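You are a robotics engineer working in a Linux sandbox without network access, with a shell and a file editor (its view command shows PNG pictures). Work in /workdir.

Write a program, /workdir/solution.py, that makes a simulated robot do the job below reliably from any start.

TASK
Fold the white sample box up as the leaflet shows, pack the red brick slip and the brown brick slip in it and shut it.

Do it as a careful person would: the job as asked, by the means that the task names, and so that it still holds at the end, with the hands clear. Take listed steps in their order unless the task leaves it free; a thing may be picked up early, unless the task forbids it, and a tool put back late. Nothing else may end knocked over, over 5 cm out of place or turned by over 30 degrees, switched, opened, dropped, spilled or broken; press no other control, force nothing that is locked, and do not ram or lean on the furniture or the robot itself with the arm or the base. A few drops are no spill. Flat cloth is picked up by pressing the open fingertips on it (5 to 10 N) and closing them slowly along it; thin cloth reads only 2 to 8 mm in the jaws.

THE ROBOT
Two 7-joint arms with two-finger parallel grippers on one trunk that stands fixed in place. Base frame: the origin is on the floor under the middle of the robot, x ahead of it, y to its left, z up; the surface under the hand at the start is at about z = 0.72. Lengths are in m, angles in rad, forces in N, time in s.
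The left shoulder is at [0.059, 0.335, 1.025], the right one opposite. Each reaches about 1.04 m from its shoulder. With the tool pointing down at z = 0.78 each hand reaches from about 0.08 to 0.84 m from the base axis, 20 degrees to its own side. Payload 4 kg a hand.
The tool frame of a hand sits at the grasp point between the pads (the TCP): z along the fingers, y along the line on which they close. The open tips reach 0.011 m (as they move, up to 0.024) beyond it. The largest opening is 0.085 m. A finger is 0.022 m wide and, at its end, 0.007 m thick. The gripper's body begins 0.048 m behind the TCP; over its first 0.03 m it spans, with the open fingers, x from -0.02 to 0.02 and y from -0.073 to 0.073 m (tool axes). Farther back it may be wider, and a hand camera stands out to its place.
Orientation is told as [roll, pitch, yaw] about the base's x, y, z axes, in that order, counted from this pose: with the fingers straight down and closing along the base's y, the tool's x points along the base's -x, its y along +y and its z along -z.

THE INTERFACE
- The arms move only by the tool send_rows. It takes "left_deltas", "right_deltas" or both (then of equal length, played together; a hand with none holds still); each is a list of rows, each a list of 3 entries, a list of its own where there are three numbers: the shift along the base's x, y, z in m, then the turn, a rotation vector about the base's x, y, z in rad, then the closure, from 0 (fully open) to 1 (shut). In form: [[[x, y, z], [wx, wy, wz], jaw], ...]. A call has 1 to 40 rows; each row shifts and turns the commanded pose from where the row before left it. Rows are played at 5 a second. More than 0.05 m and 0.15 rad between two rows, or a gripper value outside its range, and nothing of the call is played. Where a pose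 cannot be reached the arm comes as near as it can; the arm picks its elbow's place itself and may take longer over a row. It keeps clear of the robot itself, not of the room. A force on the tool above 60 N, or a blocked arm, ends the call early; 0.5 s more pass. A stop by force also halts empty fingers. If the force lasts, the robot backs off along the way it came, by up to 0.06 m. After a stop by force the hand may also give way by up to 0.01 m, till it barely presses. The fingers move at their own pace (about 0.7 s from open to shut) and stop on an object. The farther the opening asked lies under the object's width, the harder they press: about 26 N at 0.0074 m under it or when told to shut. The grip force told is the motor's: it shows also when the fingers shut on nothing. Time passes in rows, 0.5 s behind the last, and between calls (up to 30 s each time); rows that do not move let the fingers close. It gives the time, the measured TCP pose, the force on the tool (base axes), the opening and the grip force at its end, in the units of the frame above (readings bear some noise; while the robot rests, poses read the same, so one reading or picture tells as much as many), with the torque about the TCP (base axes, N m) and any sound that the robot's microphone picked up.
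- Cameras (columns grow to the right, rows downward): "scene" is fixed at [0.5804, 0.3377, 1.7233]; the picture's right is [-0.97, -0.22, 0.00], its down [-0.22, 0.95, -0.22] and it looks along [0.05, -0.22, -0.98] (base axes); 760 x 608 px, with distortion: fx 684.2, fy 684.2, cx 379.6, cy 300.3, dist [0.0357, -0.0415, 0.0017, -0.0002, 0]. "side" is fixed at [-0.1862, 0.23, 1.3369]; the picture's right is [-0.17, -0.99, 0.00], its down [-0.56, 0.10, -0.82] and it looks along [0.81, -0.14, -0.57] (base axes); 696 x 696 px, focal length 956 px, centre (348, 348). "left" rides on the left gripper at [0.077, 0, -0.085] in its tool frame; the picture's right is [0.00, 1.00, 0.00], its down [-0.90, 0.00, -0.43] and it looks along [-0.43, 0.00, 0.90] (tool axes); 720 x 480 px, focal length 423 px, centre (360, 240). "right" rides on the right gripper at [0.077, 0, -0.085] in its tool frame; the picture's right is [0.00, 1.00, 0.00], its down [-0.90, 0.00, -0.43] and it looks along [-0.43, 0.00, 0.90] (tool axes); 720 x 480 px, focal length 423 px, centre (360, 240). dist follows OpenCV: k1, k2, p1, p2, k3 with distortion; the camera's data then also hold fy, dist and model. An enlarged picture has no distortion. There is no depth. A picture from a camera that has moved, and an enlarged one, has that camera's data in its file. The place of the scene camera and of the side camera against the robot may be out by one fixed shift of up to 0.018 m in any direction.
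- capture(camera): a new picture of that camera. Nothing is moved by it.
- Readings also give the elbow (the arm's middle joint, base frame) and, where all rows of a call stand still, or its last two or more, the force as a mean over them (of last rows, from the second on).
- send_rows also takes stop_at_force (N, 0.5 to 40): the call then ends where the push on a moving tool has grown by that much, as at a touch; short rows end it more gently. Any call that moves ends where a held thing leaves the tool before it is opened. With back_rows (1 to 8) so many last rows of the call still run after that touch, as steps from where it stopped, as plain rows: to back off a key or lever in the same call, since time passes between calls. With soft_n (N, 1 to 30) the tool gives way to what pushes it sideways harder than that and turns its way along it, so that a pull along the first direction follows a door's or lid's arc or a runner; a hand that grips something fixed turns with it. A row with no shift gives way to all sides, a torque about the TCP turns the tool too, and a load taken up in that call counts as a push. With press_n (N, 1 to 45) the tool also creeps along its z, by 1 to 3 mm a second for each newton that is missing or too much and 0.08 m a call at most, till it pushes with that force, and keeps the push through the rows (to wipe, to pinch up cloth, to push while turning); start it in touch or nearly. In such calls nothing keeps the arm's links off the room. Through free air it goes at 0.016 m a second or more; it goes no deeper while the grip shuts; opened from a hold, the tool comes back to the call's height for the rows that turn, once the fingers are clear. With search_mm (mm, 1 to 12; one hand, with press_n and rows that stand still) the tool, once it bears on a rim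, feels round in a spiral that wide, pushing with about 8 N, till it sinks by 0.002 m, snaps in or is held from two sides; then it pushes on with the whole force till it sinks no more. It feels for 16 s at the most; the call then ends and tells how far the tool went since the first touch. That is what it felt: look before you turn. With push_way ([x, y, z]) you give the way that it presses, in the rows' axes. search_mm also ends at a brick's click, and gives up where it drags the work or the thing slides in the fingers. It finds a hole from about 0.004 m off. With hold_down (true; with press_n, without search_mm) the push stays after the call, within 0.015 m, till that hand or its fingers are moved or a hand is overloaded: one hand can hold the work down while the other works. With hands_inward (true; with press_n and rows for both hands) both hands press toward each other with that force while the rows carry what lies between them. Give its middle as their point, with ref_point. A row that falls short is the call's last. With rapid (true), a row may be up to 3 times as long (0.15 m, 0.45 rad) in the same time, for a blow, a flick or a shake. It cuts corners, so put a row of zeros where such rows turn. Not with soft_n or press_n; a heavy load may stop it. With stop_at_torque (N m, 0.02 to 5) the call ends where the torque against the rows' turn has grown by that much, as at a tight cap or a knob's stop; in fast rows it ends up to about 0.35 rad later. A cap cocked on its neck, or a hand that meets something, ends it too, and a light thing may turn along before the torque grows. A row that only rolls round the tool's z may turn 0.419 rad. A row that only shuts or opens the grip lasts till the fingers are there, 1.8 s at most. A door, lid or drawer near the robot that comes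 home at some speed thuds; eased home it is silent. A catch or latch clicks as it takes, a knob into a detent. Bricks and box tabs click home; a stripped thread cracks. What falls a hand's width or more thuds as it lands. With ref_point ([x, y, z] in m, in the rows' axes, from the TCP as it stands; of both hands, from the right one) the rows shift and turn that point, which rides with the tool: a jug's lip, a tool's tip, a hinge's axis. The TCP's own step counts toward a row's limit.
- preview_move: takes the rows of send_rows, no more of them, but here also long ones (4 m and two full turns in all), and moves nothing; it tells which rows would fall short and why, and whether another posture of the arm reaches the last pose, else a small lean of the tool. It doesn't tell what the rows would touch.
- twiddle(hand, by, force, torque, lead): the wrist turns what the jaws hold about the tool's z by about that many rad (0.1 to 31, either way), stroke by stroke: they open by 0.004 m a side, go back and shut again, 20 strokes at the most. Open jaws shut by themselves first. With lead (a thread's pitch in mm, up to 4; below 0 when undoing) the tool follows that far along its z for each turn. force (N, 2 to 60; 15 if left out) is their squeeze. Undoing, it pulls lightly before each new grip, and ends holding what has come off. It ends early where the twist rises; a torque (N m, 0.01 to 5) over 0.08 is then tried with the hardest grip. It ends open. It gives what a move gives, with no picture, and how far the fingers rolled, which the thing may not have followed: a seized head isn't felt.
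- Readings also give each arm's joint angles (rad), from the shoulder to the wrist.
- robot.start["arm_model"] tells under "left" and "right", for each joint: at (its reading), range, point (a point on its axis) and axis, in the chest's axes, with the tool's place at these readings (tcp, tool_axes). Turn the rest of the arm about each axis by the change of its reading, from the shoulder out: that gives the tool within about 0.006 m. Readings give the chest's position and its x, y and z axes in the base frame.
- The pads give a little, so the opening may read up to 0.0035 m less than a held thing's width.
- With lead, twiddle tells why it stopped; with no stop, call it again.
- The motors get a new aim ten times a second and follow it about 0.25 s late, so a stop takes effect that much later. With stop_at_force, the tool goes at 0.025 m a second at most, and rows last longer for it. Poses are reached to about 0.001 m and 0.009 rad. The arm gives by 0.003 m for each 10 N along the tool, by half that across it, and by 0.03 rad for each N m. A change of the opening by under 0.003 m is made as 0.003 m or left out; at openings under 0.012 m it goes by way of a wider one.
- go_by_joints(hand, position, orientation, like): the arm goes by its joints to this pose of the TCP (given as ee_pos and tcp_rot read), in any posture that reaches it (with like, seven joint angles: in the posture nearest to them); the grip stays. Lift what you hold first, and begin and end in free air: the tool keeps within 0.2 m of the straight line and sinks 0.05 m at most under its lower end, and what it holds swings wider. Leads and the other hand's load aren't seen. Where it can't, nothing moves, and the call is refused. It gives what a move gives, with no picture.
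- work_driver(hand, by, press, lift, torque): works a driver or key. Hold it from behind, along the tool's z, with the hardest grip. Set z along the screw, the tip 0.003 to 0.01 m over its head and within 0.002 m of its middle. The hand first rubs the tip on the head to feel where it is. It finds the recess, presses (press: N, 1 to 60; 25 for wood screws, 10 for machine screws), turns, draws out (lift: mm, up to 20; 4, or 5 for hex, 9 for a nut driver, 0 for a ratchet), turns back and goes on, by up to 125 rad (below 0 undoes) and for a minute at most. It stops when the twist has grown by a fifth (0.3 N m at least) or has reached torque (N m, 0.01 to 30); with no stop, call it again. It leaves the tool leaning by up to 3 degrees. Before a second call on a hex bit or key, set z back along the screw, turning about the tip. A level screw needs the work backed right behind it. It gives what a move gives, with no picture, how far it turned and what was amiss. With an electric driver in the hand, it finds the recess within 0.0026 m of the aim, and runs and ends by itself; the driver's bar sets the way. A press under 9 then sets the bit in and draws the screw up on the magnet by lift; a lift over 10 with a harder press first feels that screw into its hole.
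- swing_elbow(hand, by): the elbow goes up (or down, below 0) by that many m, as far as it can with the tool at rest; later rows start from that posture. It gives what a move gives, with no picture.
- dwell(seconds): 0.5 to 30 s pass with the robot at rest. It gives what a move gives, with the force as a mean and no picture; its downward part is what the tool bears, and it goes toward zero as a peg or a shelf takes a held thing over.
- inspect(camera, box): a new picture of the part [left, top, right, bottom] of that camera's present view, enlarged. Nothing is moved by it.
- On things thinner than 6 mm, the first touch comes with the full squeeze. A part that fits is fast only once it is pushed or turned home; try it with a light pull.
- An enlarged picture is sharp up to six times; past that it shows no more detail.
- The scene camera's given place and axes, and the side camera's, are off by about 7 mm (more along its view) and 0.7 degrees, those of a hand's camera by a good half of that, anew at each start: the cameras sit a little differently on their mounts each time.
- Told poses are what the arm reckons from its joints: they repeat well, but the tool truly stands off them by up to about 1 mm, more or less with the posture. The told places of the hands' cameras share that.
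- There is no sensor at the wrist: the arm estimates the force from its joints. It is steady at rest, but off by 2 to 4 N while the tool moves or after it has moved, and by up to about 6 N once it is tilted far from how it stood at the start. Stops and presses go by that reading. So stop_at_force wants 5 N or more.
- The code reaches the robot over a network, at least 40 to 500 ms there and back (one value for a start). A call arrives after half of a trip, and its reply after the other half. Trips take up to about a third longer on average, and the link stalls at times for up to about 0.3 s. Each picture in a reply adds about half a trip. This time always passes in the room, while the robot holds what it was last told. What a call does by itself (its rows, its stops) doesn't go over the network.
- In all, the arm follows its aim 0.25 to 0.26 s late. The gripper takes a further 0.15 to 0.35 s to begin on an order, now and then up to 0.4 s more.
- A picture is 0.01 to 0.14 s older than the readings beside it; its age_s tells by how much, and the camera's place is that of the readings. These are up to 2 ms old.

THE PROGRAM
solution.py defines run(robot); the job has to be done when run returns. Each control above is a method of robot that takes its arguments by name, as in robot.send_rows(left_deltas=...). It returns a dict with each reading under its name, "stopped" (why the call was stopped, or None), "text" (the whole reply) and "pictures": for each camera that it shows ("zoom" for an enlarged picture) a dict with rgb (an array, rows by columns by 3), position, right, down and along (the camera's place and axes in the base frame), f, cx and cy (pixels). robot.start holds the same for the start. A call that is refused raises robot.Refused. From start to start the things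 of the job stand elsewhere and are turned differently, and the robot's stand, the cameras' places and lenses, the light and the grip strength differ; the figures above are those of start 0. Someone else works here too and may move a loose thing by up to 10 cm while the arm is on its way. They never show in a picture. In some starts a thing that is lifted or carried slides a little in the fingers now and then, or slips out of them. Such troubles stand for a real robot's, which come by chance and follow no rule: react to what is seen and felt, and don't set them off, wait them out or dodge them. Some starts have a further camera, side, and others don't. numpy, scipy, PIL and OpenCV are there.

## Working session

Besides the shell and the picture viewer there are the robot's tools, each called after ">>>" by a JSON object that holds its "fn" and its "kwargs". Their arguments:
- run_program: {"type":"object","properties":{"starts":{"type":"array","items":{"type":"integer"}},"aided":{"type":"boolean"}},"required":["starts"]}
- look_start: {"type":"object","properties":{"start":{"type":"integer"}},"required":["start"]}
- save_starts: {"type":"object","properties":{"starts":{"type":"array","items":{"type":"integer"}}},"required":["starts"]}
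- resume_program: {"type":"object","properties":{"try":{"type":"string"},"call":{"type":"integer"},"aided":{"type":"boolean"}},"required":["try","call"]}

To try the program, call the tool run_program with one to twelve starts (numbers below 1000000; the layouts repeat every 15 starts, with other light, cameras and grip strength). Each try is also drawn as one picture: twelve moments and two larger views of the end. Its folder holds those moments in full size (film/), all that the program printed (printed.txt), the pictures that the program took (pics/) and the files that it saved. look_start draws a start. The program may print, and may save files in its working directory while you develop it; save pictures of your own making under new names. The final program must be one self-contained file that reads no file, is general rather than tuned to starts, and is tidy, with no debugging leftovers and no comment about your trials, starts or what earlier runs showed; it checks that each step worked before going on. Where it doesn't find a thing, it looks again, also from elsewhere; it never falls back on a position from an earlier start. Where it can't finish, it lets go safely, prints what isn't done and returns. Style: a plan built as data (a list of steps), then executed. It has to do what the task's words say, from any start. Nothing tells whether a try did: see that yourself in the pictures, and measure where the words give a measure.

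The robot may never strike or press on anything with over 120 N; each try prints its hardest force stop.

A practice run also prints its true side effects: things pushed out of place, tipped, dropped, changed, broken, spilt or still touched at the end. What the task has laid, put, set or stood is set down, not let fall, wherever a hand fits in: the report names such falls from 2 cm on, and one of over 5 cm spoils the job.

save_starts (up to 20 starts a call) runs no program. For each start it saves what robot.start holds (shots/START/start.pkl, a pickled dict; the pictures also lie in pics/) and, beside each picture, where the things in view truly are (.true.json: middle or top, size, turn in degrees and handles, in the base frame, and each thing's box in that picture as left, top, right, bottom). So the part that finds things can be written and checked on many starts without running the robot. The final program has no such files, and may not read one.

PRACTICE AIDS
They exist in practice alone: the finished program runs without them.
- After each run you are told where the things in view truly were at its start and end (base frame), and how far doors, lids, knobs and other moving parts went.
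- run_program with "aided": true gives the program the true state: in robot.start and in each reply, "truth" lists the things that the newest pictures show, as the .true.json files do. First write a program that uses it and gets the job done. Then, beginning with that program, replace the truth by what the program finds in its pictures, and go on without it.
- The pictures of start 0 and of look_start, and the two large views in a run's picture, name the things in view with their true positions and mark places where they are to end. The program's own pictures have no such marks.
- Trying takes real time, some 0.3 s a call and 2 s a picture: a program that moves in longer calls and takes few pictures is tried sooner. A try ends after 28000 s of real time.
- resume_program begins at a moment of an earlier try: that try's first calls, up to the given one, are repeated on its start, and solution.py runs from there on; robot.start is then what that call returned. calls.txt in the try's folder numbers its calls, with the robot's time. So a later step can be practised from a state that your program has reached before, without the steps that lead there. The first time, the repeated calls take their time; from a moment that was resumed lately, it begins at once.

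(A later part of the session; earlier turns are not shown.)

```bash
cd /workdir; cat dev/job.py
```

```text
# ---------------------------------------------------------------- the job

WORK_ZONES = [(162, -40, 40), (145, -125, 125), (45, -200, 0)]
LID_PLACE, LID_YAW = vec(565, 110, TABLE), -70.0
LID_SPOTS = [(x, y) for x in (-115, 115) for y in (178, 202)] + [(-12, 289), (12, 289)]
WALL_EDGE, GUIDE = (-74.3, 42.3), -62.0


def felt(offset):
    """How far out an edge was felt from its place; a finger that got far beyond that has met none."""
    return offset if offset > -7 else 0.0


class Job(Watcher):

    # -- folding

    def pushing(self, hand, pose, force):
        """What to aim at for the hand to stand at a pose while it pushes with a force."""
        offset = self.arms.give(hand) @ force
        return shifted(pose, offset * min(1, MOST_OFFSET / max(np.linalg.norm(offset), 1)))

    def follow(self, holder):
        """The box goes with the finger that holds it."""
        now = self.arms.pose(holder)[:3]
        self.box.origin[:2] += (now - self.held_at)[:2]
        self.held_at = now

    def edge_stances(self, out):
        """Ways to stand the shut fingers against an edge that faces out."""
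        across = np.cross(UP, out)
        facing = np.degrees(np.arctan2(out[1], out[0]))
        return stances([across * a + out for a in range(-27, 28, 3)], (facing, facing + 180))

    def take_hold(self, hand, start, hold, force, then=()):
        """Brings the working hand to its start and presses the box down with the other."""
        holder = other(hand)
        self.approach({hand: start, holder: shifted(hold, HOVER * UP)})
        self.arms.settle(*HANDS)
        press = [hold, self.pushing(holder, hold, force / 2), self.pushing(holder, hold, force)]
        self.arms.move({holder: press, hand: list(then) or [start] * 3}, step=9)
        self.held_at = hold[:3].copy()
        self.follow(holder)

    def release(self, holder):
        self.follow(holder)
        pose = self.arms.pose(holder)
        self.arms.move({holder: [pose, shifted(pose, HOVER * UP)]}, step=15)

    def raise_flap(self, name, reach, first, along, grip, spots, bends):
        """Lifts a flat flap by its edge and pushes it on through the given bends.

        A bend: where the leading corner of the fingers is (out from the hinge, up) and how it pushes (inward, up).
        """
        box, arms = self.box, self.arms
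        _, flat_out, distance, _ = PANELS[name]
        out = box.way(*flat_out)
        root = vec(*flat_out) * distance + vec(*along)
        lead, ground = FINGER_WIDTH / 2, 0.0

        def point(s, z):
            return box.at(*root, z + ground) + out * (s + lead)

        def stroke(s, z, inward=0.0, upward=0.0):
            return self.pushing(hand, placed(stance, point(s, z)), upward * UP - inward * out)

        def by_edge(radius, angle, below, squeeze):
            c, s = np.cos(np.radians(angle)), np.sin(np.radians(angle))
            bend = CREASE / radius * min(angle / 18, 1)
            return stroke(reach + radius * (c - 1) + 1.5 * s, max(1.5 + radius * s - 1.5 * c - below, 0),
                          squeeze * c + bend * s, bend * c - squeeze * s)

        keys = [(reach + 8, 2), (0, reach - 12), bends[-1][:2]]
        work = self.edge_stances(out)[:, None] + [np.r_[point(s, z), 0, 0, 0, 0] for s, z in keys]
        hand, way, (hold,) = self.share(work, [box.at(*spot, CARD) for spot in spots], [box, box.folded({name: 90})])
        holder, stance = other(hand), way[0]
        lead = -(tip_corners(stance) @ out).min()
        land = placed(stance, point(reach + 7, lowest(stance)))
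        self.take_hold(hand, shifted(land, HOVER * UP), hold, grip / 4 * out - 42 * UP,
                       [shifted(land, 4 * UP), land, shifted(land, -4 * UP)])
        ground = arms.pose(hand)[2] - TABLE
        arms.move({hand: [stroke(reach + 1, 0, 2, -4), stroke(reach, 0, grip, -3)]}, step=5)
        self.follow(holder)
        root += vec(*flat_out) * felt((arms.pose(hand)[:3] - point(reach, 0)) @ out)
        arms.move({hand: [by_edge(first, angle, 0, grip) for angle in (7, 15, 24, 34)]}, step=6)
        self.follow(holder)
        below, squeeze = first * np.sin(np.radians(10)), grip * 0.85 * first / reach
        way = [stroke(reach + 7, first / 2), stroke(reach + 7, 2), stroke(reach + 3, 0, 0, -2), stroke(reach, 0, squeeze, -2)]
        for angle in (14, 22, 31, 41, 53, 65, 77, 90):
            slide = max(angle - 41, 0) / 49
            way.append(by_edge(reach, angle, below + (0.3 * min(reach, 55) - below) * slide, squeeze * max(1 - angle / 75, 0)))
        way += [stroke(*bend) for bend in bends]
        arms.move({hand: way + way[-1:]}, step=8)
        self.follow(holder)
        return hand, stroke

    def fold_flap(self, name, reach, along, grip, spots, end, stiffest=CREASE):
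        """Bends a flap so far over that it springs back to stand up."""
        radius = 0.74 * reach

        def bend(angle, share=1.0):
            c, s = np.cos(np.radians(angle)), np.sin(np.radians(angle))
            push = share * np.interp(angle, (132, 148), (CREASE, stiffest)) / radius
            return radius * c + 1.5 * s, 1.5 + radius * s - 1.5 * c, push * s, push * c

        bends = [bend(angle) for angle in np.linspace(90, end, int((end - 90) / 9) + 1)[1:]]
        hand, stroke = self.raise_flap(name, reach, reach, along, grip, spots, bends)
        back = [stroke(*bend(angle, 0)) for angle in np.linspace(end - 15, 70, 7)]
        self.arms.move({hand: back + [stroke(reach * 0.6, reach + 12)]}, step=8)
        self.release(other(hand))
        self.box.angles[name] = 0.547 * (end - 12)

    def fold_side(self, name):
        x = PANELS[name][1][0]
        self.make_room([(x * 129, -12), (x * 129, 12)])
        self.fold_flap(name, 39.5, (0, 0), 21, [(-x * a, 0) for a in (0, 25)], 163, 950)

    def sweep(self, name, stance, angles):
        """Places for the fingers that hold an ear at these angles."""
        _, flat_out, distance, outline = PANELS[name]
        axes = tool_axes(stance)
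        outside = [(i * 11, j * half, -up) for i in (-1, 1) for j in (-1, 1) for half, up in ((7, 0), (14, 6), (19, 25))]
        outside = vec(*outside) @ axes.T
        poses = []
        for angle in angles:
            shape = self.box.folded({name: angle})
            rotation, _ = shape.frames()[name]
            root = shape.on(name, (np.sign(outline[0][0]) * 100, flat_out[1] * distance))
            ahead, normal = rotation[:, 1] * flat_out[1], -rotation[:, 2]
            wanted = (TABLE + 11 + lowest(stance), root @ ahead + 24 + 12 * axes[:, 2] @ ahead,
                      root @ normal + CARD / 2 - (outside @ normal).min())
            poses.append(placed(stance, np.linalg.solve([UP, ahead, normal], wanted)))
        return np.array(poses)

    def fold_ear(self, name):
        """Sweeps an ear far inward, and then sets its side, which has given way, upright again."""
        x, y = np.sign(PANELS[name][3][0][0]), PANELS[name][1][1]
        self.make_room([(x * 100, y * 95)])
        box, end = self.box, 163 + 3 * y
        leans = [box.way(x * a, y * b) for a in (-8, 0, 8) for b in (-8, 0, 8, 16, 24)]
        work = stances(leans, (box.yaw, box.yaw + 180))[:, None] + self.sweep(name, np.zeros(7), (-55, 60, 100, 130, end))
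        spots = [box.at(-x * a, -y * b, CARD) for a, b in ((-15, -10), (0, 0), (25, 20))]
        hand, way, (hold,) = self.share(work, spots, [box, box.folded({name: 90})], box.way(0, 16 * y))
        start = self.sweep(name, way[0], [box.angles[name] - 22])[0]
        self.take_hold(hand, shifted(start, 36 * UP), hold, -38 * UP, [shifted(start, 18 * UP), start, start])
        way = list(self.sweep(name, way[0], np.linspace(box.angles[name] - 10, end, 15)))
        self.arms.move({hand: way + way[-1:]}, step=9)
        back = list(self.sweep(name, way[0], np.linspace(end - 20, 60, 6)))
        around, beside, against = (placed(start, box.at(x * a, y * b, 24)) for a, b in ((112, 98), (112, 55), (94, 55)))
        upright = self.pushing(hand, against, box.way(-8 * x, 0))
        self.arms.move({hand: back + [around, beside, upright, upright, beside, shifted(beside, 30 * UP)]}, step=12)
        self.release(other(hand))
        box.angles[name] = 0.547 * (end - 12)

    def front_chain(self, front, top, inner, radius):
        """A point on the back of the inner wall, and the force there that keeps the creases so bent."""
        ways = [self.box.way(0, -np.cos(a), np.sin(a)) for a in np.radians(np.cumsum([front, top, inner]))]
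        axis = self.box.way(-1, 0)
        from_inner = radius * ways[2] + CARD / 2 * np.cross(ways[2], axis)
        from_front = 39.3 * ways[0] + 6.7 * ways[1] + from_inner
        moments = [1.2 * CREASE * min(front / 18, 1), 1.13 * CREASE * min(inner / 18, 1), 0]
        force = np.linalg.solve([np.cross(axis, from_front), np.cross(axis, from_inner), axis], moments)
        return self.box.at(0, -74, CARD / 2) + from_front, force * min(1, 20 / np.linalg.norm(force))

    def raise_front(self):
        self.make_room([(-12, -165), (12, -165)])
        box, arms = self.box, self.arms
        out = box.way(0, -1)
        # front wall, wall top, inner wall, how far the fingers end short of the edge, their lean
        lift = [(0, 4, 4, 0, 0), (0, 8, 8, 0, 0), (0, 13, 13, 0, 0), (0, 17, 18, 0, 0)]
        bends = [(0, 5, 6, 7, 0), (0, 11, 12, 7, 2), (0, 17, 19, 7, 6), (2, 17, 29, 7, 10),
                 (4, 17, 39, 7, 12), (6, 17, 51, 7, 13), (7, 17, 65, 8, 13), (7, 17, 80, 9, 12), (7, 17, 95, 9, 9),
                 (5, 17, 110, 9, 6), (3, 16, 125, 9, 3), (2, 15, 140, 9, 3), (1, 15, 152, 9, 3),
                 (2, 15, 120, 9, 0), (2, 12, 90, 9, 0)]

        def poses(stances, front, top, inner, short, lean):
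            stances = stances - np.r_[0, 0, 0, lean * out[:2], 0, 0]
            on_face = front + top + inner > 90 + lean
            point, force = self.front_chain(front, top, inner, 36.5 - short * on_face)
            if not on_face:
                point = point - short * turn(box.way(-1, 0), lean) @ UP
            leads = [min(tip_corners(stance), key=lambda corner: corner @ (out + UP / 4)) for stance in stances]
            stances[:, :3] = point - leads + np.outer(leads @ box.way(1, 0), box.way(1, 0))
            return stances, force

        stances = self.edge_stances(out)
        work = np.stack([poses(stances, *bends[i])[0] for i in (0, 6, -1)], 1)
        spots = [box.at(x, y, CARD) for x in (-15, 0, 15) for y in (40, 58)]
        hand, way, (hold,) = self.share(work, spots, [box, box.folded({"front wall": 90, "inner wall": 90})])
        holder, stance = other(hand), way[0]
        lead = -(tip_corners(stance) @ out).min()
        land = placed(stance, box.at(0, -156.5 - lead - 7, lowest(stance)))
        self.take_hold(hand, shifted(land, HOVER * UP), hold, 5 * out - 42 * UP, [shifted(land, 4 * UP), land, shifted(land, -4 * UP)])
        land[2] = arms.pose(hand)[2]
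        edge = shifted(land, -7 * out)
        arms.move({hand: [self.pushing(hand, shifted(edge, out), -2 * out - 4 * UP), self.pushing(hand, edge, -19 * out - 3 * UP)]}, step=5)
        self.follow(holder)
        error = out * felt((arms.pose(hand) - edge)[:3] @ out) + UP * (land[2] - lowest(stance) - TABLE)

        def stroke(bend):
            (pose,), force = poses(stance[None], *bend)
            return self.pushing(hand, shifted(pose, error), force)

        arms.move({hand: [stroke(bend) for bend in lift]}, step=6)
        arms.move({hand: [shifted(land, 20 * UP), shifted(land, 2 * UP), shifted(land, -2 * UP - 3 * out)]}, step=8)
        way = [stroke(bend) for bend in bends]
        arms.move({hand: way}, step=7)

        def apex(angle, squeeze, upward=0.0):
            c, s = np.cos(np.radians(angle)), np.sin(np.radians(angle))
            bend = CREASE / 40 * min(angle / 18, 1)
            pose = shifted(edge, box.way(0, 82.5 - 47.5 * c, 47.5 * s) + error * vec(1, 1, 0))
            return self.pushing(hand, pose, box.way(0, squeeze * c + bend * s, bend * c - squeeze * s + upward))

        behind = shifted(apex(0, 0), 12 * out)
        arms.move({hand: [shifted(behind, 28 * UP), shifted(behind, 3 * UP), apex(0, -6, -3), apex(0, 20, -3)]}, step=8)
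        arms.move({hand: [apex(angle, 20) for angle in (7, 15, 24, 34, 42)]}, step=6)
        arms.move({hand: [shifted(behind, 35 * UP), shifted(behind, 60 * UP)]}, step=12)
        self.release(holder)
        box.angles.update({"front wall": 16, "wall top": 6, "inner wall": 77})

    def roll_front(self):
        """Scoops the front up with open jaws, rolls it over the ears, squeezes it, and presses its tabs home."""
        box, arms = self.box, self.arms
        # the outer finger's end (y, z), the lean to the front, the gap, the push (inward, up)
        scoop = [(-142, 50, 18, 58, 0, 0), (-128, 8, 18, 58, 0, 0), (-115, 8, 18, 58, 3, 3), (-108, 20, 20, 58, 4, 5),
                 (-98, 29, 25, 58, 6, 4), (-89, 34, 32, 58, 7, 2), (-82, 36, 38, 58, 7, 0)]
        narrow = [(-81, 36, 38, 50, 7, 0), (-80, 36, 38, 42, 6, -1), (-79, 36, 38, 33, 6, -3)]
        roll = [(-78, 29, 30, 30, 3, -10), (-77, 24, 20, 28, 0, -12), (-76.5, 19, 9, 28, 0, -10), (-75.5, 16, 0, 26, 0, -6)]
        squeeze = [(-75.5, 18, 0, 18, 0, 0), (-70, 18, 0, 0, 0, 0)]

        def poses(stances, y, z, lean, gap, *_):
            middle = box.way(0, y + gap / 2 * np.cos(np.radians(lean)), z + gap / 2 * np.sin(np.radians(lean)))
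            return stances + np.r_[box.origin + middle, box.way(0, -lean)[:2], 0, gap]

        options = np.vstack([stances([box.way(side * x, 0) for x in range(-6, 25, 6)], (box.yaw, box.yaw + 180))
                             + np.r_[box.way(side * 30, 0), 0, 0, 0, 0] for side in (-1, 1)])
        work = np.stack([poses(options, *stage) for stage in (squeeze[-1], roll[2], scoop[0], scoop[-1])], 1)
        spots = [[box.at(x * 60, -71.5, 43), box.at(x * 60, -71.5, 65)] + [box.at(x * 130, -30, 130)] * 2 for x in (-1, 1)]
        holds = stances([box.way(x, y) for x in range(-35, 36, 7) for y in (0, 6)], box.yaw + np.arange(0, 360, 30))
        holds[:, 2] = [lowest(pose) for pose in holds]
        hand, way, (press, *_) = self.share(work, spots, [], holds=holds)
        spots = [box.at(x, y, CARD) for x in (-15, 0, 15) for y in (25, 45)]
        _, _, (hold,) = self.share(way[None], spots, [box.folded({"front wall": 0, "wall top": 0, "inner wall": 0})], hands=[hand])
        holder, stance = other(hand), way[0] - poses(np.zeros(7), *squeeze[-1])

        def strokes(stages):
            return [self.pushing(hand, poses(stance, *stage), box.way(0, *stage[4:])) for stage in stages]

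        self.take_hold(hand, strokes(scoop)[0], hold, -38 * UP)
        arms.move({hand: strokes(scoop[1:])}, step=8)
        self.follow(holder)
        narrowed = [arms.aim[hand]] + strokes(narrow)
        arms.move({hand: [pose for now, then in zip(narrowed, narrowed[1:]) for pose in (jaws_only(now, then[6]), then)]}, step=3)
        arms.move({hand: [pose for pose in strokes(roll) for _ in range(2)]}, step=3)
< truncated lines 258-331 >
...o room to take hold of the {colour} slip")
        shift = (places[np.argmax(np.minimum(room, 45) - np.linalg.norm(places - slip.origin, axis=1) / 4)] - slip.origin) * (1, 1, 0)
        self.slide(slip.at(0, 0, Slip.HEIGHT), shift, 14)
        self.slips[colour] = slip.moved(*shift[:2])

    def grasp(self, colour, goal):
        """Takes hold of a slip; gives the hand, and its way to another slip, which is only thought of."""
        arms = self.arms
        for _ in range(5):
            self.seek_slip(colour)
            slip, ways = self.slips[colour], self.ways_to_carry(colour, goal)
            if not len(ways):
                self.draw_clear(colour)
                continue
            hand, way = self.choose(ways)
            self.travel({hand: shifted(way[0], 90 * UP), other(hand): self.aside(other(hand), way)})
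            view = self.view(hand)
            for name in list(self.slips):
                if not self.spot_slip(name, [view], self.slips[name].origin, 60) and name == colour:
                    del self.slips[colour]
            seen = self.slips.get(colour)
            if not seen or np.linalg.norm(seen.origin - slip.origin) > 10 or abs(wrap(2 * (seen.yaw - slip.yaw))) > 16:
                continue
            pick = swung(shifted(way[0], seen.origin - slip.origin), seen.origin, turn(UP, wrap(2 * (seen.yaw - slip.yaw)) / 2))
            del self.slips[colour]
            arms.move({hand: [shifted(pick, 28 * UP)]})
            if arms.lower(hand, pick) < 6:
                arms.move({hand: [gapped(shifted(pick, -3 * UP), 0)] * 2}, insist=0)
                if abs(arms.width(hand) - Slip.WIDTH) < 4:
                    return hand, np.array([arms.aim[hand], *way[1:]])
            self.let_go()
        raise Failed(f"the jaws could not get hold of the {colour} slip")

    def carry(self, colour, goal, opened):
        """Sets a slip down at a goal; where that is not free, or not where it was, the slip goes back."""
        arms = self.arms
        hand, (pick, *over, put) = self.grasp(colour, goal)
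        arms.move({hand: [placed(pick, (*pick[:2], over[0][2]))] + over}, step=25, insist=0)
        if abs(arms.width(hand) - Slip.WIDTH) > 4:
            raise Failed(f"the {colour} slip has left the jaws")
        if self.has_moved([hand, "scene"]) or arms.lower(hand, shifted(put, -4 * UP)) > 19:
            level = max(pose[2] for pose in over)
            arms.move({hand: [placed(pose, (*pose[:2], level)) for pose in over[::-1]]}, step=25, insist=0)
            raise Failed(f"the {colour} slip has no room where it is to go")
        arms.settle(hand)
        free = gapped(shifted(arms.aim[hand], 4 * UP), opened)
        arms.move({hand: [free] * 3 + [shifted(free, 50 * UP)]}, step=15)

    def pack(self, colour):
        """Lays a slip in the box, from front to back, on the side that is free."""
        box = self.box
        beside = [box.local(slip.origin)[0] for name, slip in self.slips.items() if name != colour and self.holds(name)]
        self.carry(colour, Slip(box.at(-30 * np.sign(beside[0]) if beside else -30, 5, CARD), box.yaw + 90), 56)

    def push_aside(self, colour):
        """Spreads the jaws between a slip and the far side of the box, so that the fingers have room with the next one."""
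        self.seek_slip(colour)
        box = self.box
        across = box.local(self.slips[colour].edges())[:, 0]
        side = -np.copysign(1, across.mean())
        middles = np.linspace(40 + max(side * across) / 2, 33, 6)
        way = [np.r_[box.at(side * x, 5, 10), 0, 0, 0, gap] for x, gap in zip(middles, (14, 30, 40, 48, 54, 59))]
        hand, way = self.choose(stances([(0, 0)], (box.yaw + 90, box.yaw - 90))[:, None] + way)
        self.approach({hand: shifted(way[0], 45 * UP)}, way)
        self.arms.move({hand: [*way, way[-1], gapped(way[-1], 50), shifted(gapped(way[-1], 50), 45 * UP)]}, step=15)

    def holds(self, colour):
        if colour not in self.slips:
            return False
        x, y, _ = self.box.local(self.slips[colour].edges()).T
        return abs(x).max() < 84 and -72 < y.min() and y.max() < 76

    def hinders(self, points, margin=0):
        """Whether a slip with these edges lies where the fingers have to go."""
        x, y, _ = np.moveaxis(self.box.local(points), -1, 0)
        return np.any([(abs(x) < wide + margin) & (front - margin < y) & (y < back + margin) for wide, front, back in WORK_ZONES], (0, -1))

    def clear_slips(self, margin):
        """Sets slips that are in the way down on the nearest free part of the table."""
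        for colour in SLIPS:
            self.seek_slip(colour)
            slip, options = self.slips[colour], []
            for twist in range(-90, 90, 15) if self.hinders(slip.edges(), margin) else ():
                places, edges, room = self.free_places(colour, 300, twist)
                options += [(np.linalg.norm(place - slip.origin) + abs(twist) / 3, Slip(place, slip.yaw + twist))
                            for place in places[(room > 36) & ~self.hinders(edges, 30)]]
            if options:
                _, goal = min(options, key=lambda option: option[0])
                self.carry(colour, goal, 66)
                self.slips[colour] = goal

    def faults(self, places, yaw, spots, room=36, border=5):
        """For each place of the box: how many mm it, and fingers at these spots, lack of table or of room."""
        table = self.table
        shape = Box((0, 0, TABLE), yaw, self.box.angles)
        fingers, card, floor = (places[:, None] * (1, 1, 0) + points for points in (
            np.array([shape.at(*spot) for spot in spots]), shape.edges()[::3], shape.on("floor", PANELS["floor"][3])))
        lacks = [9 - table.read(table.inside, fingers), border - table.read(table.inside, floor)]
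        if table.leaflet:
            lacks += [room - table.leaflet.distance(fingers), 7 - table.leaflet.distance(card)]
        return sum(np.maximum(lack.max(1), 0) for lack in lacks)

    def make_room(self, spots):
        """Clears the slips away, and slides the box under a finger if there is no room at these spots."""
        box = self.box
        places = Grid(box.origin, 60, 4).points.reshape(-1, 3)
        faults = self.faults(places, box.yaw, spots)
        shift = places[np.argmin(faults + np.linalg.norm(places - box.origin, axis=1) / 8)] - box.origin
        shift = shift * 1.1 + 3 * unit(shift) if faults[len(places) // 2] > faults.min() + 3 else 0 * shift
        self.clear_slips(np.linalg.norm(shift) / 2)
        if shift.any():
            self.slide(box.at(0, 20, CARD), shift, 24)
            self.box = box.moved(*shift[:2])
            self.look({})

    def draw_near(self):
        """Slides the packed box by its front wall to where both hands can work all around its lid."""
        box, arms = self.box, self.arms
        places, best = Grid(box.origin, 300, 10).points.reshape(-1, 3), (np.inf, None)
        for twist in range(-40, 41, 5):
            lid = places + box.moved(0, 0, twist).way(0, 182)
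            yaw = box.yaw + twist
            cost = ((((lid - LID_PLACE)[:, :2] / (35, 80)) ** 2).sum(1) + (wrap(yaw - LID_YAW) / 30) ** 2 + abs(twist) / 20
                    + 3 * self.faults(places, yaw, LID_SPOTS) + self.faults(places, yaw, LID_SPOTS, 110, 35) / 8
                    + self.faults((places + box.origin) / 2, yaw - twist / 2, [(0, 0)]))
            guides = self.guides(box.moved(0, 0, twist))[:, ::3]
            for i in np.argsort(cost)[:80:4]:
                shift = places[i] - box.origin
                awkward = min(self.rate("right", guides + np.r_[shift, 0, 0, 0, 0])[0].min(), 5)
                best = min(best, (cost[i] + 3 * awkward, box.moved(*shift[:2], twist)), key=lambda option: option[0])
        goal = best[1]
        work = [[np.r_[shape.at(0, -70.6, 26), 0, 0, yaw + shape.yaw - box.yaw, 28] for shape in (box, goal)]
                for yaw in stances([(0, 0)], (box.yaw, box.yaw + 180))[:, 5]]
        hand, (grip, end) = self.choose(np.array(work))
        self.approach({hand: shifted(grip, 30 * UP)}, [grip, end])
        arms.move({hand: [grip, gapped(grip, 0)]}, step=12)
        if not 5 < arms.width(hand) < 14:
            raise Failed("the jaws missed the front wall")
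        self.box = goal
        self.slips = {name: Slip(goal.at(*box.local(s.origin)), s.yaw + goal.yaw - box.yaw) for name, s in self.slips.items()}
        arms.move({hand: [gapped(end, 0)] * 3 + [end, shifted(end, 35 * UP)]}, step=12)

    # -- the lid

    def fold_lid_flap(self, name):
        """The lid's wings are pressed flat; its flap is left springy, since that is what keeps the lid shut."""
        x = PANELS[name][1][0]
        if x:
            self.fold_flap(name, 29.8, (0, 190), 25, [(-x * a, y) for a in (0, 12, 25) for y in (170, 190)], 172)
        else:
            self.fold_flap(name, 29.8, (0, 0), 25, [(0, 135), (0, 160)], 110)

    def crease_back(self):
        """Pinches the lid's flap and lifts the lid by it, straight, so that the crease behind the floor gives."""
        box, arms = self.box, self.arms

        def lifted(grip, angle):
            return swung(shifted(grip, box.way(0, angle / 60)), box.at(0, 74, CARD / 2), turn(box.way(1, 0), angle))

        grips = np.vstack([stances([box.way(lean, -3) for lean in range(-24, 25, 8)], (box.yaw, box.yaw + 180))
                           + np.r_[box.at(x, 250.7, 7), 0, 0, 0, 0] for x in (-20, 0, 20)])
        grips[:, 2] += [lowest(grip) for grip in grips]
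        work = np.array([[lifted(grip, angle) for angle in (0, 24, 48)] for grip in grips])
        spots = [slip.at(along, 0, Slip.HEIGHT) for slip in self.slips.values() for along in (-12, 12)]
        hand, (grip, *_), (hold,) = self.share(work, spots, [box])
        self.take_hold(hand, shifted(gapped(grip, 52), 34 * UP), hold, -22 * UP, [shifted(gapped(grip, 52), 17 * UP)] + [gapped(grip, 52)] * 2)
        arms.move({hand: [grip] * 3})
        arms.move({hand: [lifted(grip, angle) for angle in (12, 24, 36, 48, 48, 36, 24, 15)]}, step=16)
        free = gapped(lifted(grip, 15), 50)
        arms.move({hand: [free] * 3 + [shifted(free, -45 * tool_axes(free)[:, 2])]}, step=15)
        self.release(other(hand))
        box.angles["back wall"] = 15

    @staticmethod
    def guides(box):
        """Ways for the shut fingers to stand on the front wall, leaning out of the lid's way and rocked nearly upright."""
        standing = np.vstack([stances([box.way(lean, 0) for lean in range(-24, 25, 8)], (box.yaw + 90, box.yaw - 90))
                              + np.r_[box.at(x, GUIDE - FINGER_WIDTH / 2, WALL_EDGE[1]), 0, 0, 0, 0] for x in (-45, 45)])
        guides = np.array([[swung(shifted(pose, lowest(pose) * UP), box.at(0, *WALL_EDGE), turn(box.way(1, 0), lean))
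                            for lean in (28, 28, 17, 6)] for pose in standing])
        sweep = np.vstack([box.folded({"back wall": 90, "lid": angle}).edges() for angle in (20, 31, 42)])
        return guides[room_from(sweep[sweep[:, 2] > TABLE + 70], posture("left", guides[:, 0])[0]) > 2]

    def shut_lid(self):
        """One hand pushes the lid over; the other holds the box by its front wall and rocks the flap in behind that."""
        box, arms = self.box, self.arms
        out = box.way(0, 1)
        # back wall, lid, how far from the lid's end the fingers end, the push along the lid
        lift = [(15, 0, 30, 0), (15, 0, 30, 6), (23, 0, 30, 5), (32, 0, 30, 4), (42, 0, 30, 3), (54, 0, 30, 2), (66, 0, 30, 1),
                (78, 0, 30, 0), (90, 0, 30, 0), (90, 15, 32, 0)]
        if box.angles["back wall"] > 30:
            lift = [(box.angles["back wall"], max(box.angles["lid"], 1), 32, 0)]
        lower = [(90, 30, 42, 0), (90, 45, 60, 0), (90, 55, 70, 0), (90, 63, 73, 0), (90, 71, 73, 0)]
        tuck = [(90, 77, 70, 0), (90, 84, 66, 0)]
        home = [(90, 87, 50, 0), (90, 90, 40, 0)]

        def poses(stances, back, lid, short, squeeze):
            shape = box.folded({"back wall": back, "lid": lid})
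            rotation, _ = shape.frames()["lid"]
            poses = stances.copy()
            if lid:
                point = shape.on("lid", (0, 251.2 - short), -CARD / 2)
                leads = np.array([max(tip_corners(s), key=lambda c: c @ (rotation[:, 2] - out / 9)) for s in stances])
            else:
                point = shape.on("lid", (0, 252.7), -CARD / 2) - short * UP
                leads = np.array([min(tip_corners(s), key=lambda c: c @ (out + UP / 4)) for s in stances])
            poses[:, :3] += point - leads + np.outer(leads @ box.way(1, 0), box.way(1, 0))
            return poses, rotation[:, 2] * 180 / (138 - short) * min(back / 18, 1) - squeeze * rotation[:, 1]

        options = np.vstack([self.edge_stances(out) + np.r_[box.way(x, 0), 0, 0, 0, 0] for x in (-30, 0, 30)])
        work = np.stack([poses(options, *stage)[0] for stage in (lift[0], lower[0], lower[-1], tuck[-1])], 1)
        hand, way, guide = self.share(work, [np.zeros(3)], [], holds=self.guides(box))
        holder, stance = other(hand), way[0].copy()
        stance[:3] = box.way(box.local(stance[:3])[0], 0)

        def strokes(stages):
            return [self.pushing(hand, pose, force) for (pose,), force in (poses(stance[None], *stage) for stage in stages)]

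        self.take_hold(hand, shifted(way[0], 14 * out), guide[0], 6 * out - 22 * UP)
        arms.move({hand: strokes(lift + lower)}, step=12)
        arms.move({holder: [self.pushing(holder, pose, 2 * out - 22 * UP) for pose in guide[2:] for _ in range(2)]}, step=4)
        arms.move({hand: strokes(tuck)}, step=6)
        if arms.pose(hand)[2] > way[-1, 2] + 8:
            arms.move({hand: strokes(lower[::-1] + [(50, 25, 30, 0)])}, step=12)
            raise Failed("the lid's flap is stuck above the front wall")
        now = arms.pose(holder)
        arms.move({holder: [now, shifted(now, 8 * UP - 10 * out), shifted(now, 60 * UP - 70 * out)]}, step=15)
        shut = poses(stance[None], *home[-1])[0][0]
        arms.move({hand: strokes(home) + [self.pushing(hand, shut, -2 * out - 7 * UP)] * 2}, step=6)
        arms.move({hand: [shifted(arms.pose(hand), 8 * UP)]}, step=3)
        arms.move({hand: [shifted(arms.pose(hand), 60 * UP)]}, step=15)
        box.angles.update({"back wall": 90, "lid": 90, "lid flap": 90})

    def let_go(self):
        """Sets down what is held, and takes both hands off the work."""
        arms = self.arms
        arms.settle(*HANDS)
        for hand in HANDS:
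            pose, width = arms.pose(hand), arms.width(hand)
            if pose[6] == 0 and width > 40:
                arms.lower(hand, placed(pose, (*pose[:2], TABLE)))
                arms.settle(hand)
            if 1.5 < width < 70:
                arms.move({hand: [gapped(arms.aim[hand], width + 12)] * 3})
        arms.move({hand: [shifted(arms.aim[hand], UP * np.clip(TABLE + 110 - arms.aim[hand][2], 0, 70))] for hand in HANDS}, step=12)
```

```bash
cd /workdir; cat dev/eyes.py dev/plan.py
```

```text
# ---------------------------------------------------------------- getting about

HOVER = 12.0
CLEAR = 80.0
ROOM = 20.0
MOST_OFFSET = 33.0
RIGHTMOST = -450.0
NOTHING = np.zeros((0, 3))
WAITING = {"left": [(480, 580, 1020), (450, 440, 920), (370, 420, 880)],
           "right": [(490, -290, 1010), (390, -310, 900), (400, -340, 820)]}


def lowest(pose):
    return -tip_corners(pose)[:, 2].min()


class Mover:
    """Chooses postures and ways for the hands among the things that are known."""

    def __init__(self, robot):
        self.arms = Arms(robot)
        self.box, self.table, self.slips = None, None, {}
        self.tried = []

    def room_from_things(self, balls):
        room = balls[..., 1] - RIGHTMOST
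        if self.table and self.table.leaflet:
            room = np.minimum(room, self.table.leaflet.distance(balls))
        return (room - RADII).min(-1)

    def rate(self, hand, poses, edges=NOTHING, skip=0):
        """Cost of each row of poses for a hand (infinite where it can't be), and the balls that it fills."""
        balls, ease = posture(hand, poses)
        raised = poses + np.outer(poses[..., 2] < TABLE + 70, np.r_[80 * UP, 0, 0, 0, 0]).reshape(poses.shape)
        ease = np.minimum(ease, posture(hand, raised)[1] + 4).min(1)
        room = np.minimum(self.room_from_things(balls).min(1), room_from(edges, balls, skip).min(1) + 4)
        cost = abs(poses[:, 0, 5] - self.arms.aim[hand][5]) / 200 - np.minimum(ease, 15) / 10 - np.minimum(room, 20) / 10
        for tried_by, yaw in self.tried:
            cost += 1.2 * (tried_by == hand) * (abs(poses[:, 0, 5] - yaw) < 45)
        return np.where((ease > 0) & (room > 5), cost, np.inf), balls

    def choose(self, work, shapes=()):
        """Chooses the hand, and the row of poses, for work that takes one hand."""
        edges = np.vstack([shape.standing() for shape in shapes] + [NOTHING])
        costs = [self.rate(hand, work, edges, 8)[0] + np.linalg.norm(work[..., 3:5], axis=-1).mean(1) / 6
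                 + abs(np.diff(work[..., 5])).sum(1) / 200 for hand in HANDS]
        if not np.isfinite(costs).any():
            raise Failed("no hand can get there")
        hand, row = np.unravel_index(np.argmin(costs), np.shape(costs))
        self.chosen = HANDS[hand], work[row, 0, 5]
        return HANDS[hand], work[row]

    def share(self, work, spots, shapes, lean=(0, 0, 0), holds=None, hands=HANDS):
        """Chooses which hand works and which holds, and how each leans.

        work: rows of poses, any one of which would do the work; spots: where the other hand may press.
        """
        edges = np.vstack([shape.standing() for shape in shapes] + [NOTHING])
        if holds is None:
            holds = stances(leans_around((0, 12, 22, 32, 42)), np.arange(0, 360, 30))
            holds = holds[abs((holds[:, 3:5] * heading(holds[:, 5] + 90)[:, :2]).sum(1)) < 17]
            holds[:, 2] = [lowest(pose) for pose in holds]
        spots = np.reshape(spots, (len(spots), -1, 3))
        holds = np.vstack([holds.reshape(len(holds), -1, 7) + np.pad(spot, ((0, 0), (0, 4))) for spot in spots])
        best = (np.inf,)
        for hand in hands:
            work_cost, work_balls = self.rate(hand, work, edges, 8)
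            work_cost += np.linalg.norm(work[:, 0, 3:5] - lean[:2], axis=1) / 10
            hold_cost, hold_balls = self.rate(other(hand), holds, edges)
            hold_cost += (holds[:, 0, 3:5] ** 2).sum(1) / 700
            usable = np.argsort(hold_cost)[:min(np.isfinite(hold_cost).sum(), 600)]
            for i in np.argsort(work_cost)[:30]:
                if not len(usable) or work_cost[i] + hold_cost[usable[0]] - 4 >= best[0]:
                    break
                room = room_between(hold_balls[usable], work_balls[i]).min(1)
                apart = (work_balls[i, 0, :, 1] - hold_balls[usable, 0, :, 1]) * side_of(hand)
                crossed = np.maximum(100 - apart[:, WRIST_BALL], 0) + np.maximum(-apart[:, 0], 0)
                tight = np.maximum(30 - room, 0) ** 2 / 50
                cost = work_cost[i] + hold_cost[usable] - np.minimum(room, 36) / 9 + tight + crossed / 40
                cost[(room < 12) | (apart[:, WRIST_BALL] < 0)] = np.inf
                if cost.min() < best[0]:
                    best = cost.min(), hand, work[i], holds[usable[cost.argmin()]]
        if len(best) == 1:
            raise Failed("the hands find no room")
        self.chosen = best[1], best[2][0, 5]
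        return best[1:]

    def room_along(self, ways, start):
        """The least room that the hands have on their ways, from each other and from things."""
        poses = self.arms.samples(start, ways, 25.0)
        balls, room = {}, 999.0
        for hand in HANDS:
            balls[hand], ease = posture(hand, poses[hand])
            room = min(room, self.room_from_things(balls[hand]).min() + 10, 3 * (ease.min() - min(ease[0], 0)) + 45)
        return min(room, room_between(*balls.values()).min()), len(poses["left"])

    def travel(self, goals, level=None):
        """Takes one hand or both up, over and down to their goals by the shortest way that is free."""
        level = level or max(TABLE + CLEAR, self.box.edges()[:, 2].max() + 30)
        self.arms.raise_elbows(goals)
        self.arms.settle(*goals)
        now = {hand: self.arms.pose(hand) for hand in HANDS}
        random = np.random.default_rng(0)

        def raised(poses):
            lift = max(level - min(poses[hand][2] for hand in goals), 0)
            return {**now, **{h: shifted(poses[h], UP * np.clip(level + 70 - poses[h][2], 0, lift)) for h in goals}}

        first, last, end = raised(now), raised(goals), {**now, **goals}

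        def via(hand, share, swerve):
            pose = first[hand] + (last[hand] - first[hand]) * share
            pose[3:5] *= random.choice([0.0, 1.0])
            return shifted(pose, swerve)

        def detours():
            yield []
            for hand in goals:
                yield [{**first, hand: last[hand]}]
            for count in range(400):
                size, stops = min(60 + 2 * count, 260), 1 + count % 3
                swerves = {h: size * random.random() * random.uniform((-1, 0, 0), (0.3, 1, 0.7)) * (1, side_of(h), 1) for h in HANDS}
                shares = {h: np.sort(np.clip(random.uniform(-0.5, 1.5, stops), 0, 1)) for h in goals}
                yield [{**now, **{h: via(h, shares[h][i], swerves[h]) for h in goals}} for i in range(stops)]

        def room_at(poses):
            return self.room_along({hand: [poses[hand]] for hand in HANDS}, poses)[0]

        best = (np.inf, -1.0, None)
        wanted = min([ROOM] + [room_at(poses) - 2 for poses in (now, first, last, end)])
        for count, stages in enumerate(detours()):
            ways = {h: [stage[h] for stage in [first] + stages + [last, end]] for h in HANDS}
            room, rows = self.room_along(ways, now)
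            best = min(best, (rows + 4 * max(wanted - room, 0), room, ways), key=lambda option: option[0])
            if best[1] >= wanted and not 2 < count < 60:
                break
        _, room, ways = best
        if room < min(0, room_at(now) - 2):
            raise Failed("the hands find no free way")
        self.arms.move({hand: ways[hand] for hand in goals}, step=48)
        self.arms.raise_elbows(goals)

    def upright(self, hand, point):
        """The pose at a point that asks the least turning of an idle hand."""
        line = point - SHOULDERS[hand]
        ahead = np.degrees(np.arctan2(line[1], line[0]))
        return np.r_[point, 0, 0, np.clip(self.arms.aim[hand][5], ahead - 130, ahead + 130), 0]

    def aside(self, hand, way):
        """Where a hand waits while the other goes along a way."""
        poses = np.array([self.upright(hand, vec(*place)) for place in WAITING[hand]])[:, None]
        cost, balls = self.rate(hand, poses)
        room = room_between(balls, posture(other(hand), np.reshape(way, (-1, 7)))[0]).min(1)
        return poses[np.argmin(cost - np.minimum(room, 80) / 10), 0]

    def unwind(self):
        """Brings an arm whose shoulder or wrist has turned over back into its usual posture."""
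        for hand in HANDS:
            joints = np.degrees(self.arms.reply[hand + "_joint angles"])
            if min(joints[1], joints[5]) < 0 or abs(joints[2]) > 75:
                self.travel({h: self.upright(h, vec(520, 80 + 300 * side_of(h), 1070)) for h in HANDS})
                self.arms.straighten(hand)


# ---------------------------------------------------------------- keeping track of things

class Watcher(Mover):
    """Finds the things, and keeps what is known of them up to date."""

    def __init__(self, robot):
        super().__init__(robot)
        self.cameras = {name: Camera((0.4, 4) if name in HANDS else (0.7, 14)) for name in robot.start["pictures"]}

    def view(self, name):
        picture = self.arms.robot.capture(camera=name)["pictures"][name]
        view = View(self.cameras[name], picture, self.arms.balls(name))
        if view.camera.hues is None:
            guess_hues(view)
        return view

    def wide_views(self):
        """Views of the whole table, one after the other for as long as more are asked for."""
        for name in ("scene", "side", "scene"):
            if name in self.cameras:
                self.travel({hand: self.upright(hand, vec(*WAITING[hand][0])) for hand in HANDS}, 1010)
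                yield self.view(name)
        self.travel({hand: vec(560, 40 + 130 * side_of(hand), 1030, 0, 0, 0, 0) for hand in HANDS}, 1010)
        yield from map(self.view, HANDS)

    def overlook(self, points, height=210.0, turned=False):
        """Views of these points from both hands, side by side above them."""
        goals, (x, y, _) = {}, points.mean(0)
        height = max(TABLE + height, self.box.edges()[:, 2].max() + 50)
        for hand in HANDS:
            side, now = side_of(hand), self.arms.aim[hand][5]
            yaws = [yaw for yaw in range(-180, 181, 30) if side * heading(yaw)[1] > -0.6 and not (turned and abs(wrap(yaw - now)) < 130)]
            poses = vec(*[(x + ahead, y + 125 * side, height + more, 0, 0, yaw, 0)
                          for ahead in range(-270, 121, 30) for more in (0, 90) for yaw in yaws])
            cost = self.rate(hand, poses[:, None])[0] + (poses[:, 2] - height) / 20 - 8 * in_sight(poses, points)
            if not np.isfinite(cost).any():
                raise Failed("the hands cannot get above the box")
            goals[hand] = poses[cost.argmin()]
        self.travel(goals)
        return [self.view(hand) for hand in HANDS]

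    def survey(self):
        """Finds the flat box, the table and the slips, and learns from far and near views how the cameras sit."""
        for camera in self.cameras.values():
            camera.error = np.zeros(6)
        for wide in self.wide_views():
            score, rough = find_box(wide, Box(vec(550, 50, TABLE), 0), 350, range(-180, 180, 6))
            if score > 0.3:
                break
        else:
            raise Failed("the flat box is nowhere to be seen")
        learn_hues(wide, rough)
        self.box, self.table = rough, Table(wide, rough)
        rim = np.vstack([rough.on(name, along_outline(PANELS[name][3], 14)[0]) for name in PANELS if name not in ("floor", "lid")])
        views = self.overlook(rim, 235)
        _, box = max((find_box(view, rough, 130, range(-30, 31, 6)) for view in views), key=lambda found: found[0])
        for view in views:
            learn_hues(view, box)
        wide.camera.error[3:] += wide.mount[0] @ (box.origin - rough.origin)
        views += self.overlook(rim, 190, turned=True)
        box, *_ = fit(views + [wide], faces, box, (14, 8), {view.camera: None for view in views + [wide]})
        views += self.overlook(rim, 60)
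        box, good, bad = fit(views + [wide], faces, box, (12, 6, 4, 3), {view.camera: None for view in views + [wide]})
        if good < 2.5 * bad or np.linalg.norm(wide.camera.error[3:]) > 55:
            raise Failed("the views of the box do not agree")
        self.box, self.table = box, Table(wide, box)
        for colour in SLIPS:
            self.spot_slip(colour, [wide], vec(500, 0), 380)

    def spot_slip(self, colour, views, near, reach):
        """Looks for a slip around a point; tells whether it was seen."""
        score, slip = max((find_slip(view, colour, np.r_[near[:2], TABLE], reach) for view in views), key=lambda found: found[0])
        if score > 0.5:
            slip.origin[2] = TABLE + CARD * self.box.plain(self.box.local(slip.origin)[:2])
            self.slips[colour] = slip
        return score > 0.5

    def seek_slip(self, colour):
        if colour not in self.slips and not any(self.spot_slip(colour, [view], vec(500, 0), 380) for view in self.wide_views()):
            raise Failed(f"the {colour} slip is nowhere to be seen")

    def look(self, way):
        """Measures where the box lies, how far the panels of a way have been folded, and where the slips lie."""
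        self.unwind()
        wide_views = self.wide_views()
        for last in (False, False, True):
            shapes = stages(self.box, way)
            points = [shape.on(name, along_outline(PANELS[name][3], 14)[0]) for shape in (shapes[0], shapes[-1]) for name in way or ["floor"]]
            views = self.overlook(np.vstack(points + [self.box.edges()[::8]]))
            box, good, bad = locate(views, self.box, way)
            in_place = np.linalg.norm(box.origin - self.box.origin) < 6
            if good > max((0.9 if in_place else 1.6) * bad, 40) or last:
                break
            wide = next(wide_views)
            score, rough = max((find_box(wide, shape, 170, range(-48, 49, 6)) for shape in shapes), key=lambda found: found[0])
            self.box = rough if score > 0.25 else self.box
        if good < max(0.7 * bad, 40):
            raise Failed("the box is nowhere to be seen")
        self.box = measure(views, box, way)
        for colour in SLIPS:
            self.spot_slip(colour, views, self.slips.get(colour, self.box).origin, 130)

    def has_moved(self, cameras):
        """Tells whether these cameras show the box elsewhere than it was seen, and goes by them if so."""
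        box, good, bad = locate([self.view(name) for name in cameras if name in self.cameras], self.box, {})
        moved = good > max(bad, 40) and np.linalg.norm(box.origin - self.box.origin) > 12
        self.box = box if moved else self.box
        return moved

    def approach(self, goals, way=None):
        """Takes the hands to their goals, and makes sure on the way that the box still lies where it was seen."""
        lift = UP * max(TABLE + 95 - min(pose[2] for pose in goals.values()), 0)
        self.travel({hand: shifted(goals[hand], lift) if hand in goals else self.aside(hand, way) for hand in HANDS})
        if self.has_moved(goals):
            raise Failed("the box no longer lies where it was seen")
        self.arms.move({hand: [pose] for hand, pose in goals.items()})


# ---------------------------------------------------------------- room for the arms
# Balls that cover a hand, as x, y, z from the TCP and radius; those off the middle in y move with the jaws.

SHOULDERS = {"left": vec(59, 335, 1025), "right": vec(59, -335, 1025)}
UPPER_ARM, FOREARM, WRIST = 421.0, 314.0, 309.5
FINGER_BALLS = [(0, 4, 12, 12), (0, 6, -6, 13), (0, 16, -26, 17), (0, 34, -44, 17), (0, 48, -62, 17)]
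BODY_BALLS = [(0, 0, -62, 30), (0, 0, -95, 44), (0, 0, -135, 46), (0, 0, -180, 48), (0, 0, -225, 48), (0, 0, -268, 50),
              (0, 0, -310, 54), (80, 0, -90, 27), (55, 0, -108, 18), (56, 26, -165, 26), (56, -26, -165, 26),
              (-50, 0, -105, 22), (-50, 0, -125, 22)]
BALLS = np.array([(x, s * y, z, r) for x, y, z, r in FINGER_BALLS for s in (1, -1)] + BODY_BALLS, float)
SPREAD = np.array([s * k for k in (0.5, 0.5, 0.45, 0.28, 0.12) for s in (1, -1)] + [0] * len(BODY_BALLS))
WRIST_BALL = 2 * len(FINGER_BALLS) + 6
RADII = np.r_[BALLS[:, 3], [50] * 4]


def posture(hand, poses):
    """For each pose: the centres of the balls that cover hand and forearm, and the arm's ease there (below 0: none).

    An arm lacks ease near the ends of its joints, and where the upper arm stands upright or the wrist is straight.
    """
    axes, tcp = tool_axes(poses), tcp_of(poses)
    along = axes[..., 2]
    wrist = tcp - WRIST * along
    line = wrist - SHOULDERS[hand]
    span = np.linalg.norm(line, axis=-1, keepdims=True)
    ahead = np.clip((span ** 2 + UPPER_ARM ** 2 - FOREARM ** 2) / (2 * span), 0, UPPER_ARM)
    rise = unit(UP - unit(line) * unit(line)[..., 2:])
    elbow = SHOULDERS[hand] + unit(line) * ahead + rise * np.sqrt(UPPER_ARM ** 2 - ahead ** 2)
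    forearm, knuckle = unit(wrist - elbow), np.cross(unit(line), rise)
    hinge = np.cross(along, forearm)
    pitch = (hinge * knuckle).sum(-1, keepdims=True)
    bend = np.degrees(np.arctan2(pitch[..., 0], (forearm * along).sum(-1)))
    hinge = hinge * np.sign(pitch) + 0.25 * knuckle
    roll = np.degrees(np.arctan2((hinge * axes[..., 0]).sum(-1), (hinge * axes[..., 1]).sum(-1)))
    twist = poses[..., 5] - np.degrees(np.arctan2(line[..., 1], line[..., 0]))
    stoop = np.degrees(np.arccos(unit(line)[..., 2]) - np.arccos(ahead[..., 0] / UPPER_ARM))
    limits = [(712 - span[..., 0]) / 2, span[..., 0] - 330, 104 - bend, 158 - abs(roll), 165 - abs(twist), 1.5 * (stoop - 6)]
    ease = np.min(limits + [np.maximum(bend / 1.4, 0.1)], 0)
    local = BALLS[:, :3] + SPREAD[:, None] * vec(0, 1, 0) * poses[..., None, 6:7]
    balls = tcp[..., None, :] + np.einsum("...ij,...kj->...ki", axes, local)
    arm = wrist[..., None, :] + (elbow - wrist)[..., None, :] * vec(0.2, 0.45, 0.7, 1)[:, None]
    return np.concatenate([balls, arm], -2), ease


def distances(a, b):
    """Between all points of a and all of b, over their last but one axes."""
    squares = (a * a).sum(-1)[..., :, None] + (b * b).sum(-1)[..., None, :] - 2 * a @ np.swapaxes(b, -1, -2)
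    return np.sqrt(np.maximum(squares, 0))


def room_between(balls, others):
    return (distances(balls, others) - RADII[:, None] - RADII).min((-1, -2))


def room_from(points, balls, skip=0):
    if not len(points):
        return np.full(balls.shape[:-2], 999.0)
    return (distances(balls[..., skip:, :], points).min(-1) - RADII[skip:]).min(-1)


def in_sight(poses, points):
    """For each pose: the share of the points that the hand's camera has in its picture, clear of the fingers."""
    x, y, z = np.moveaxis((points - tcp_of(poses)[:, None]) @ tool_axes(poses) - (77, 0, -85), -1, 0)
    right, down = abs(y / (0.9 * z - 0.43 * x)), (-0.9 * x - 0.43 * z) / (0.9 * z - 0.43 * x)
    return ((right < 0.8) & (-0.53 < down) & (down < np.where(right > 0.22, 0.25, 0.04))).mean(1)


def stances(leans, yaws, gap=0.0):
    """Poses without a place, for all leans and all yaws and their full turns."""
    yaws = [wrap(yaw) + more for yaw in yaws for more in (-360, 0, 360) if abs(wrap(yaw) + more) < 215]
    return np.array([(0, 0, 0, lean[0], lean[1], yaw, gap) for lean in leans for yaw in yaws], float)


def leans_around(sizes, count=12):
    return [size * heading(a) for size in sizes for a in (np.arange(count) * 360.0 / count if size else [0.0])]
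```

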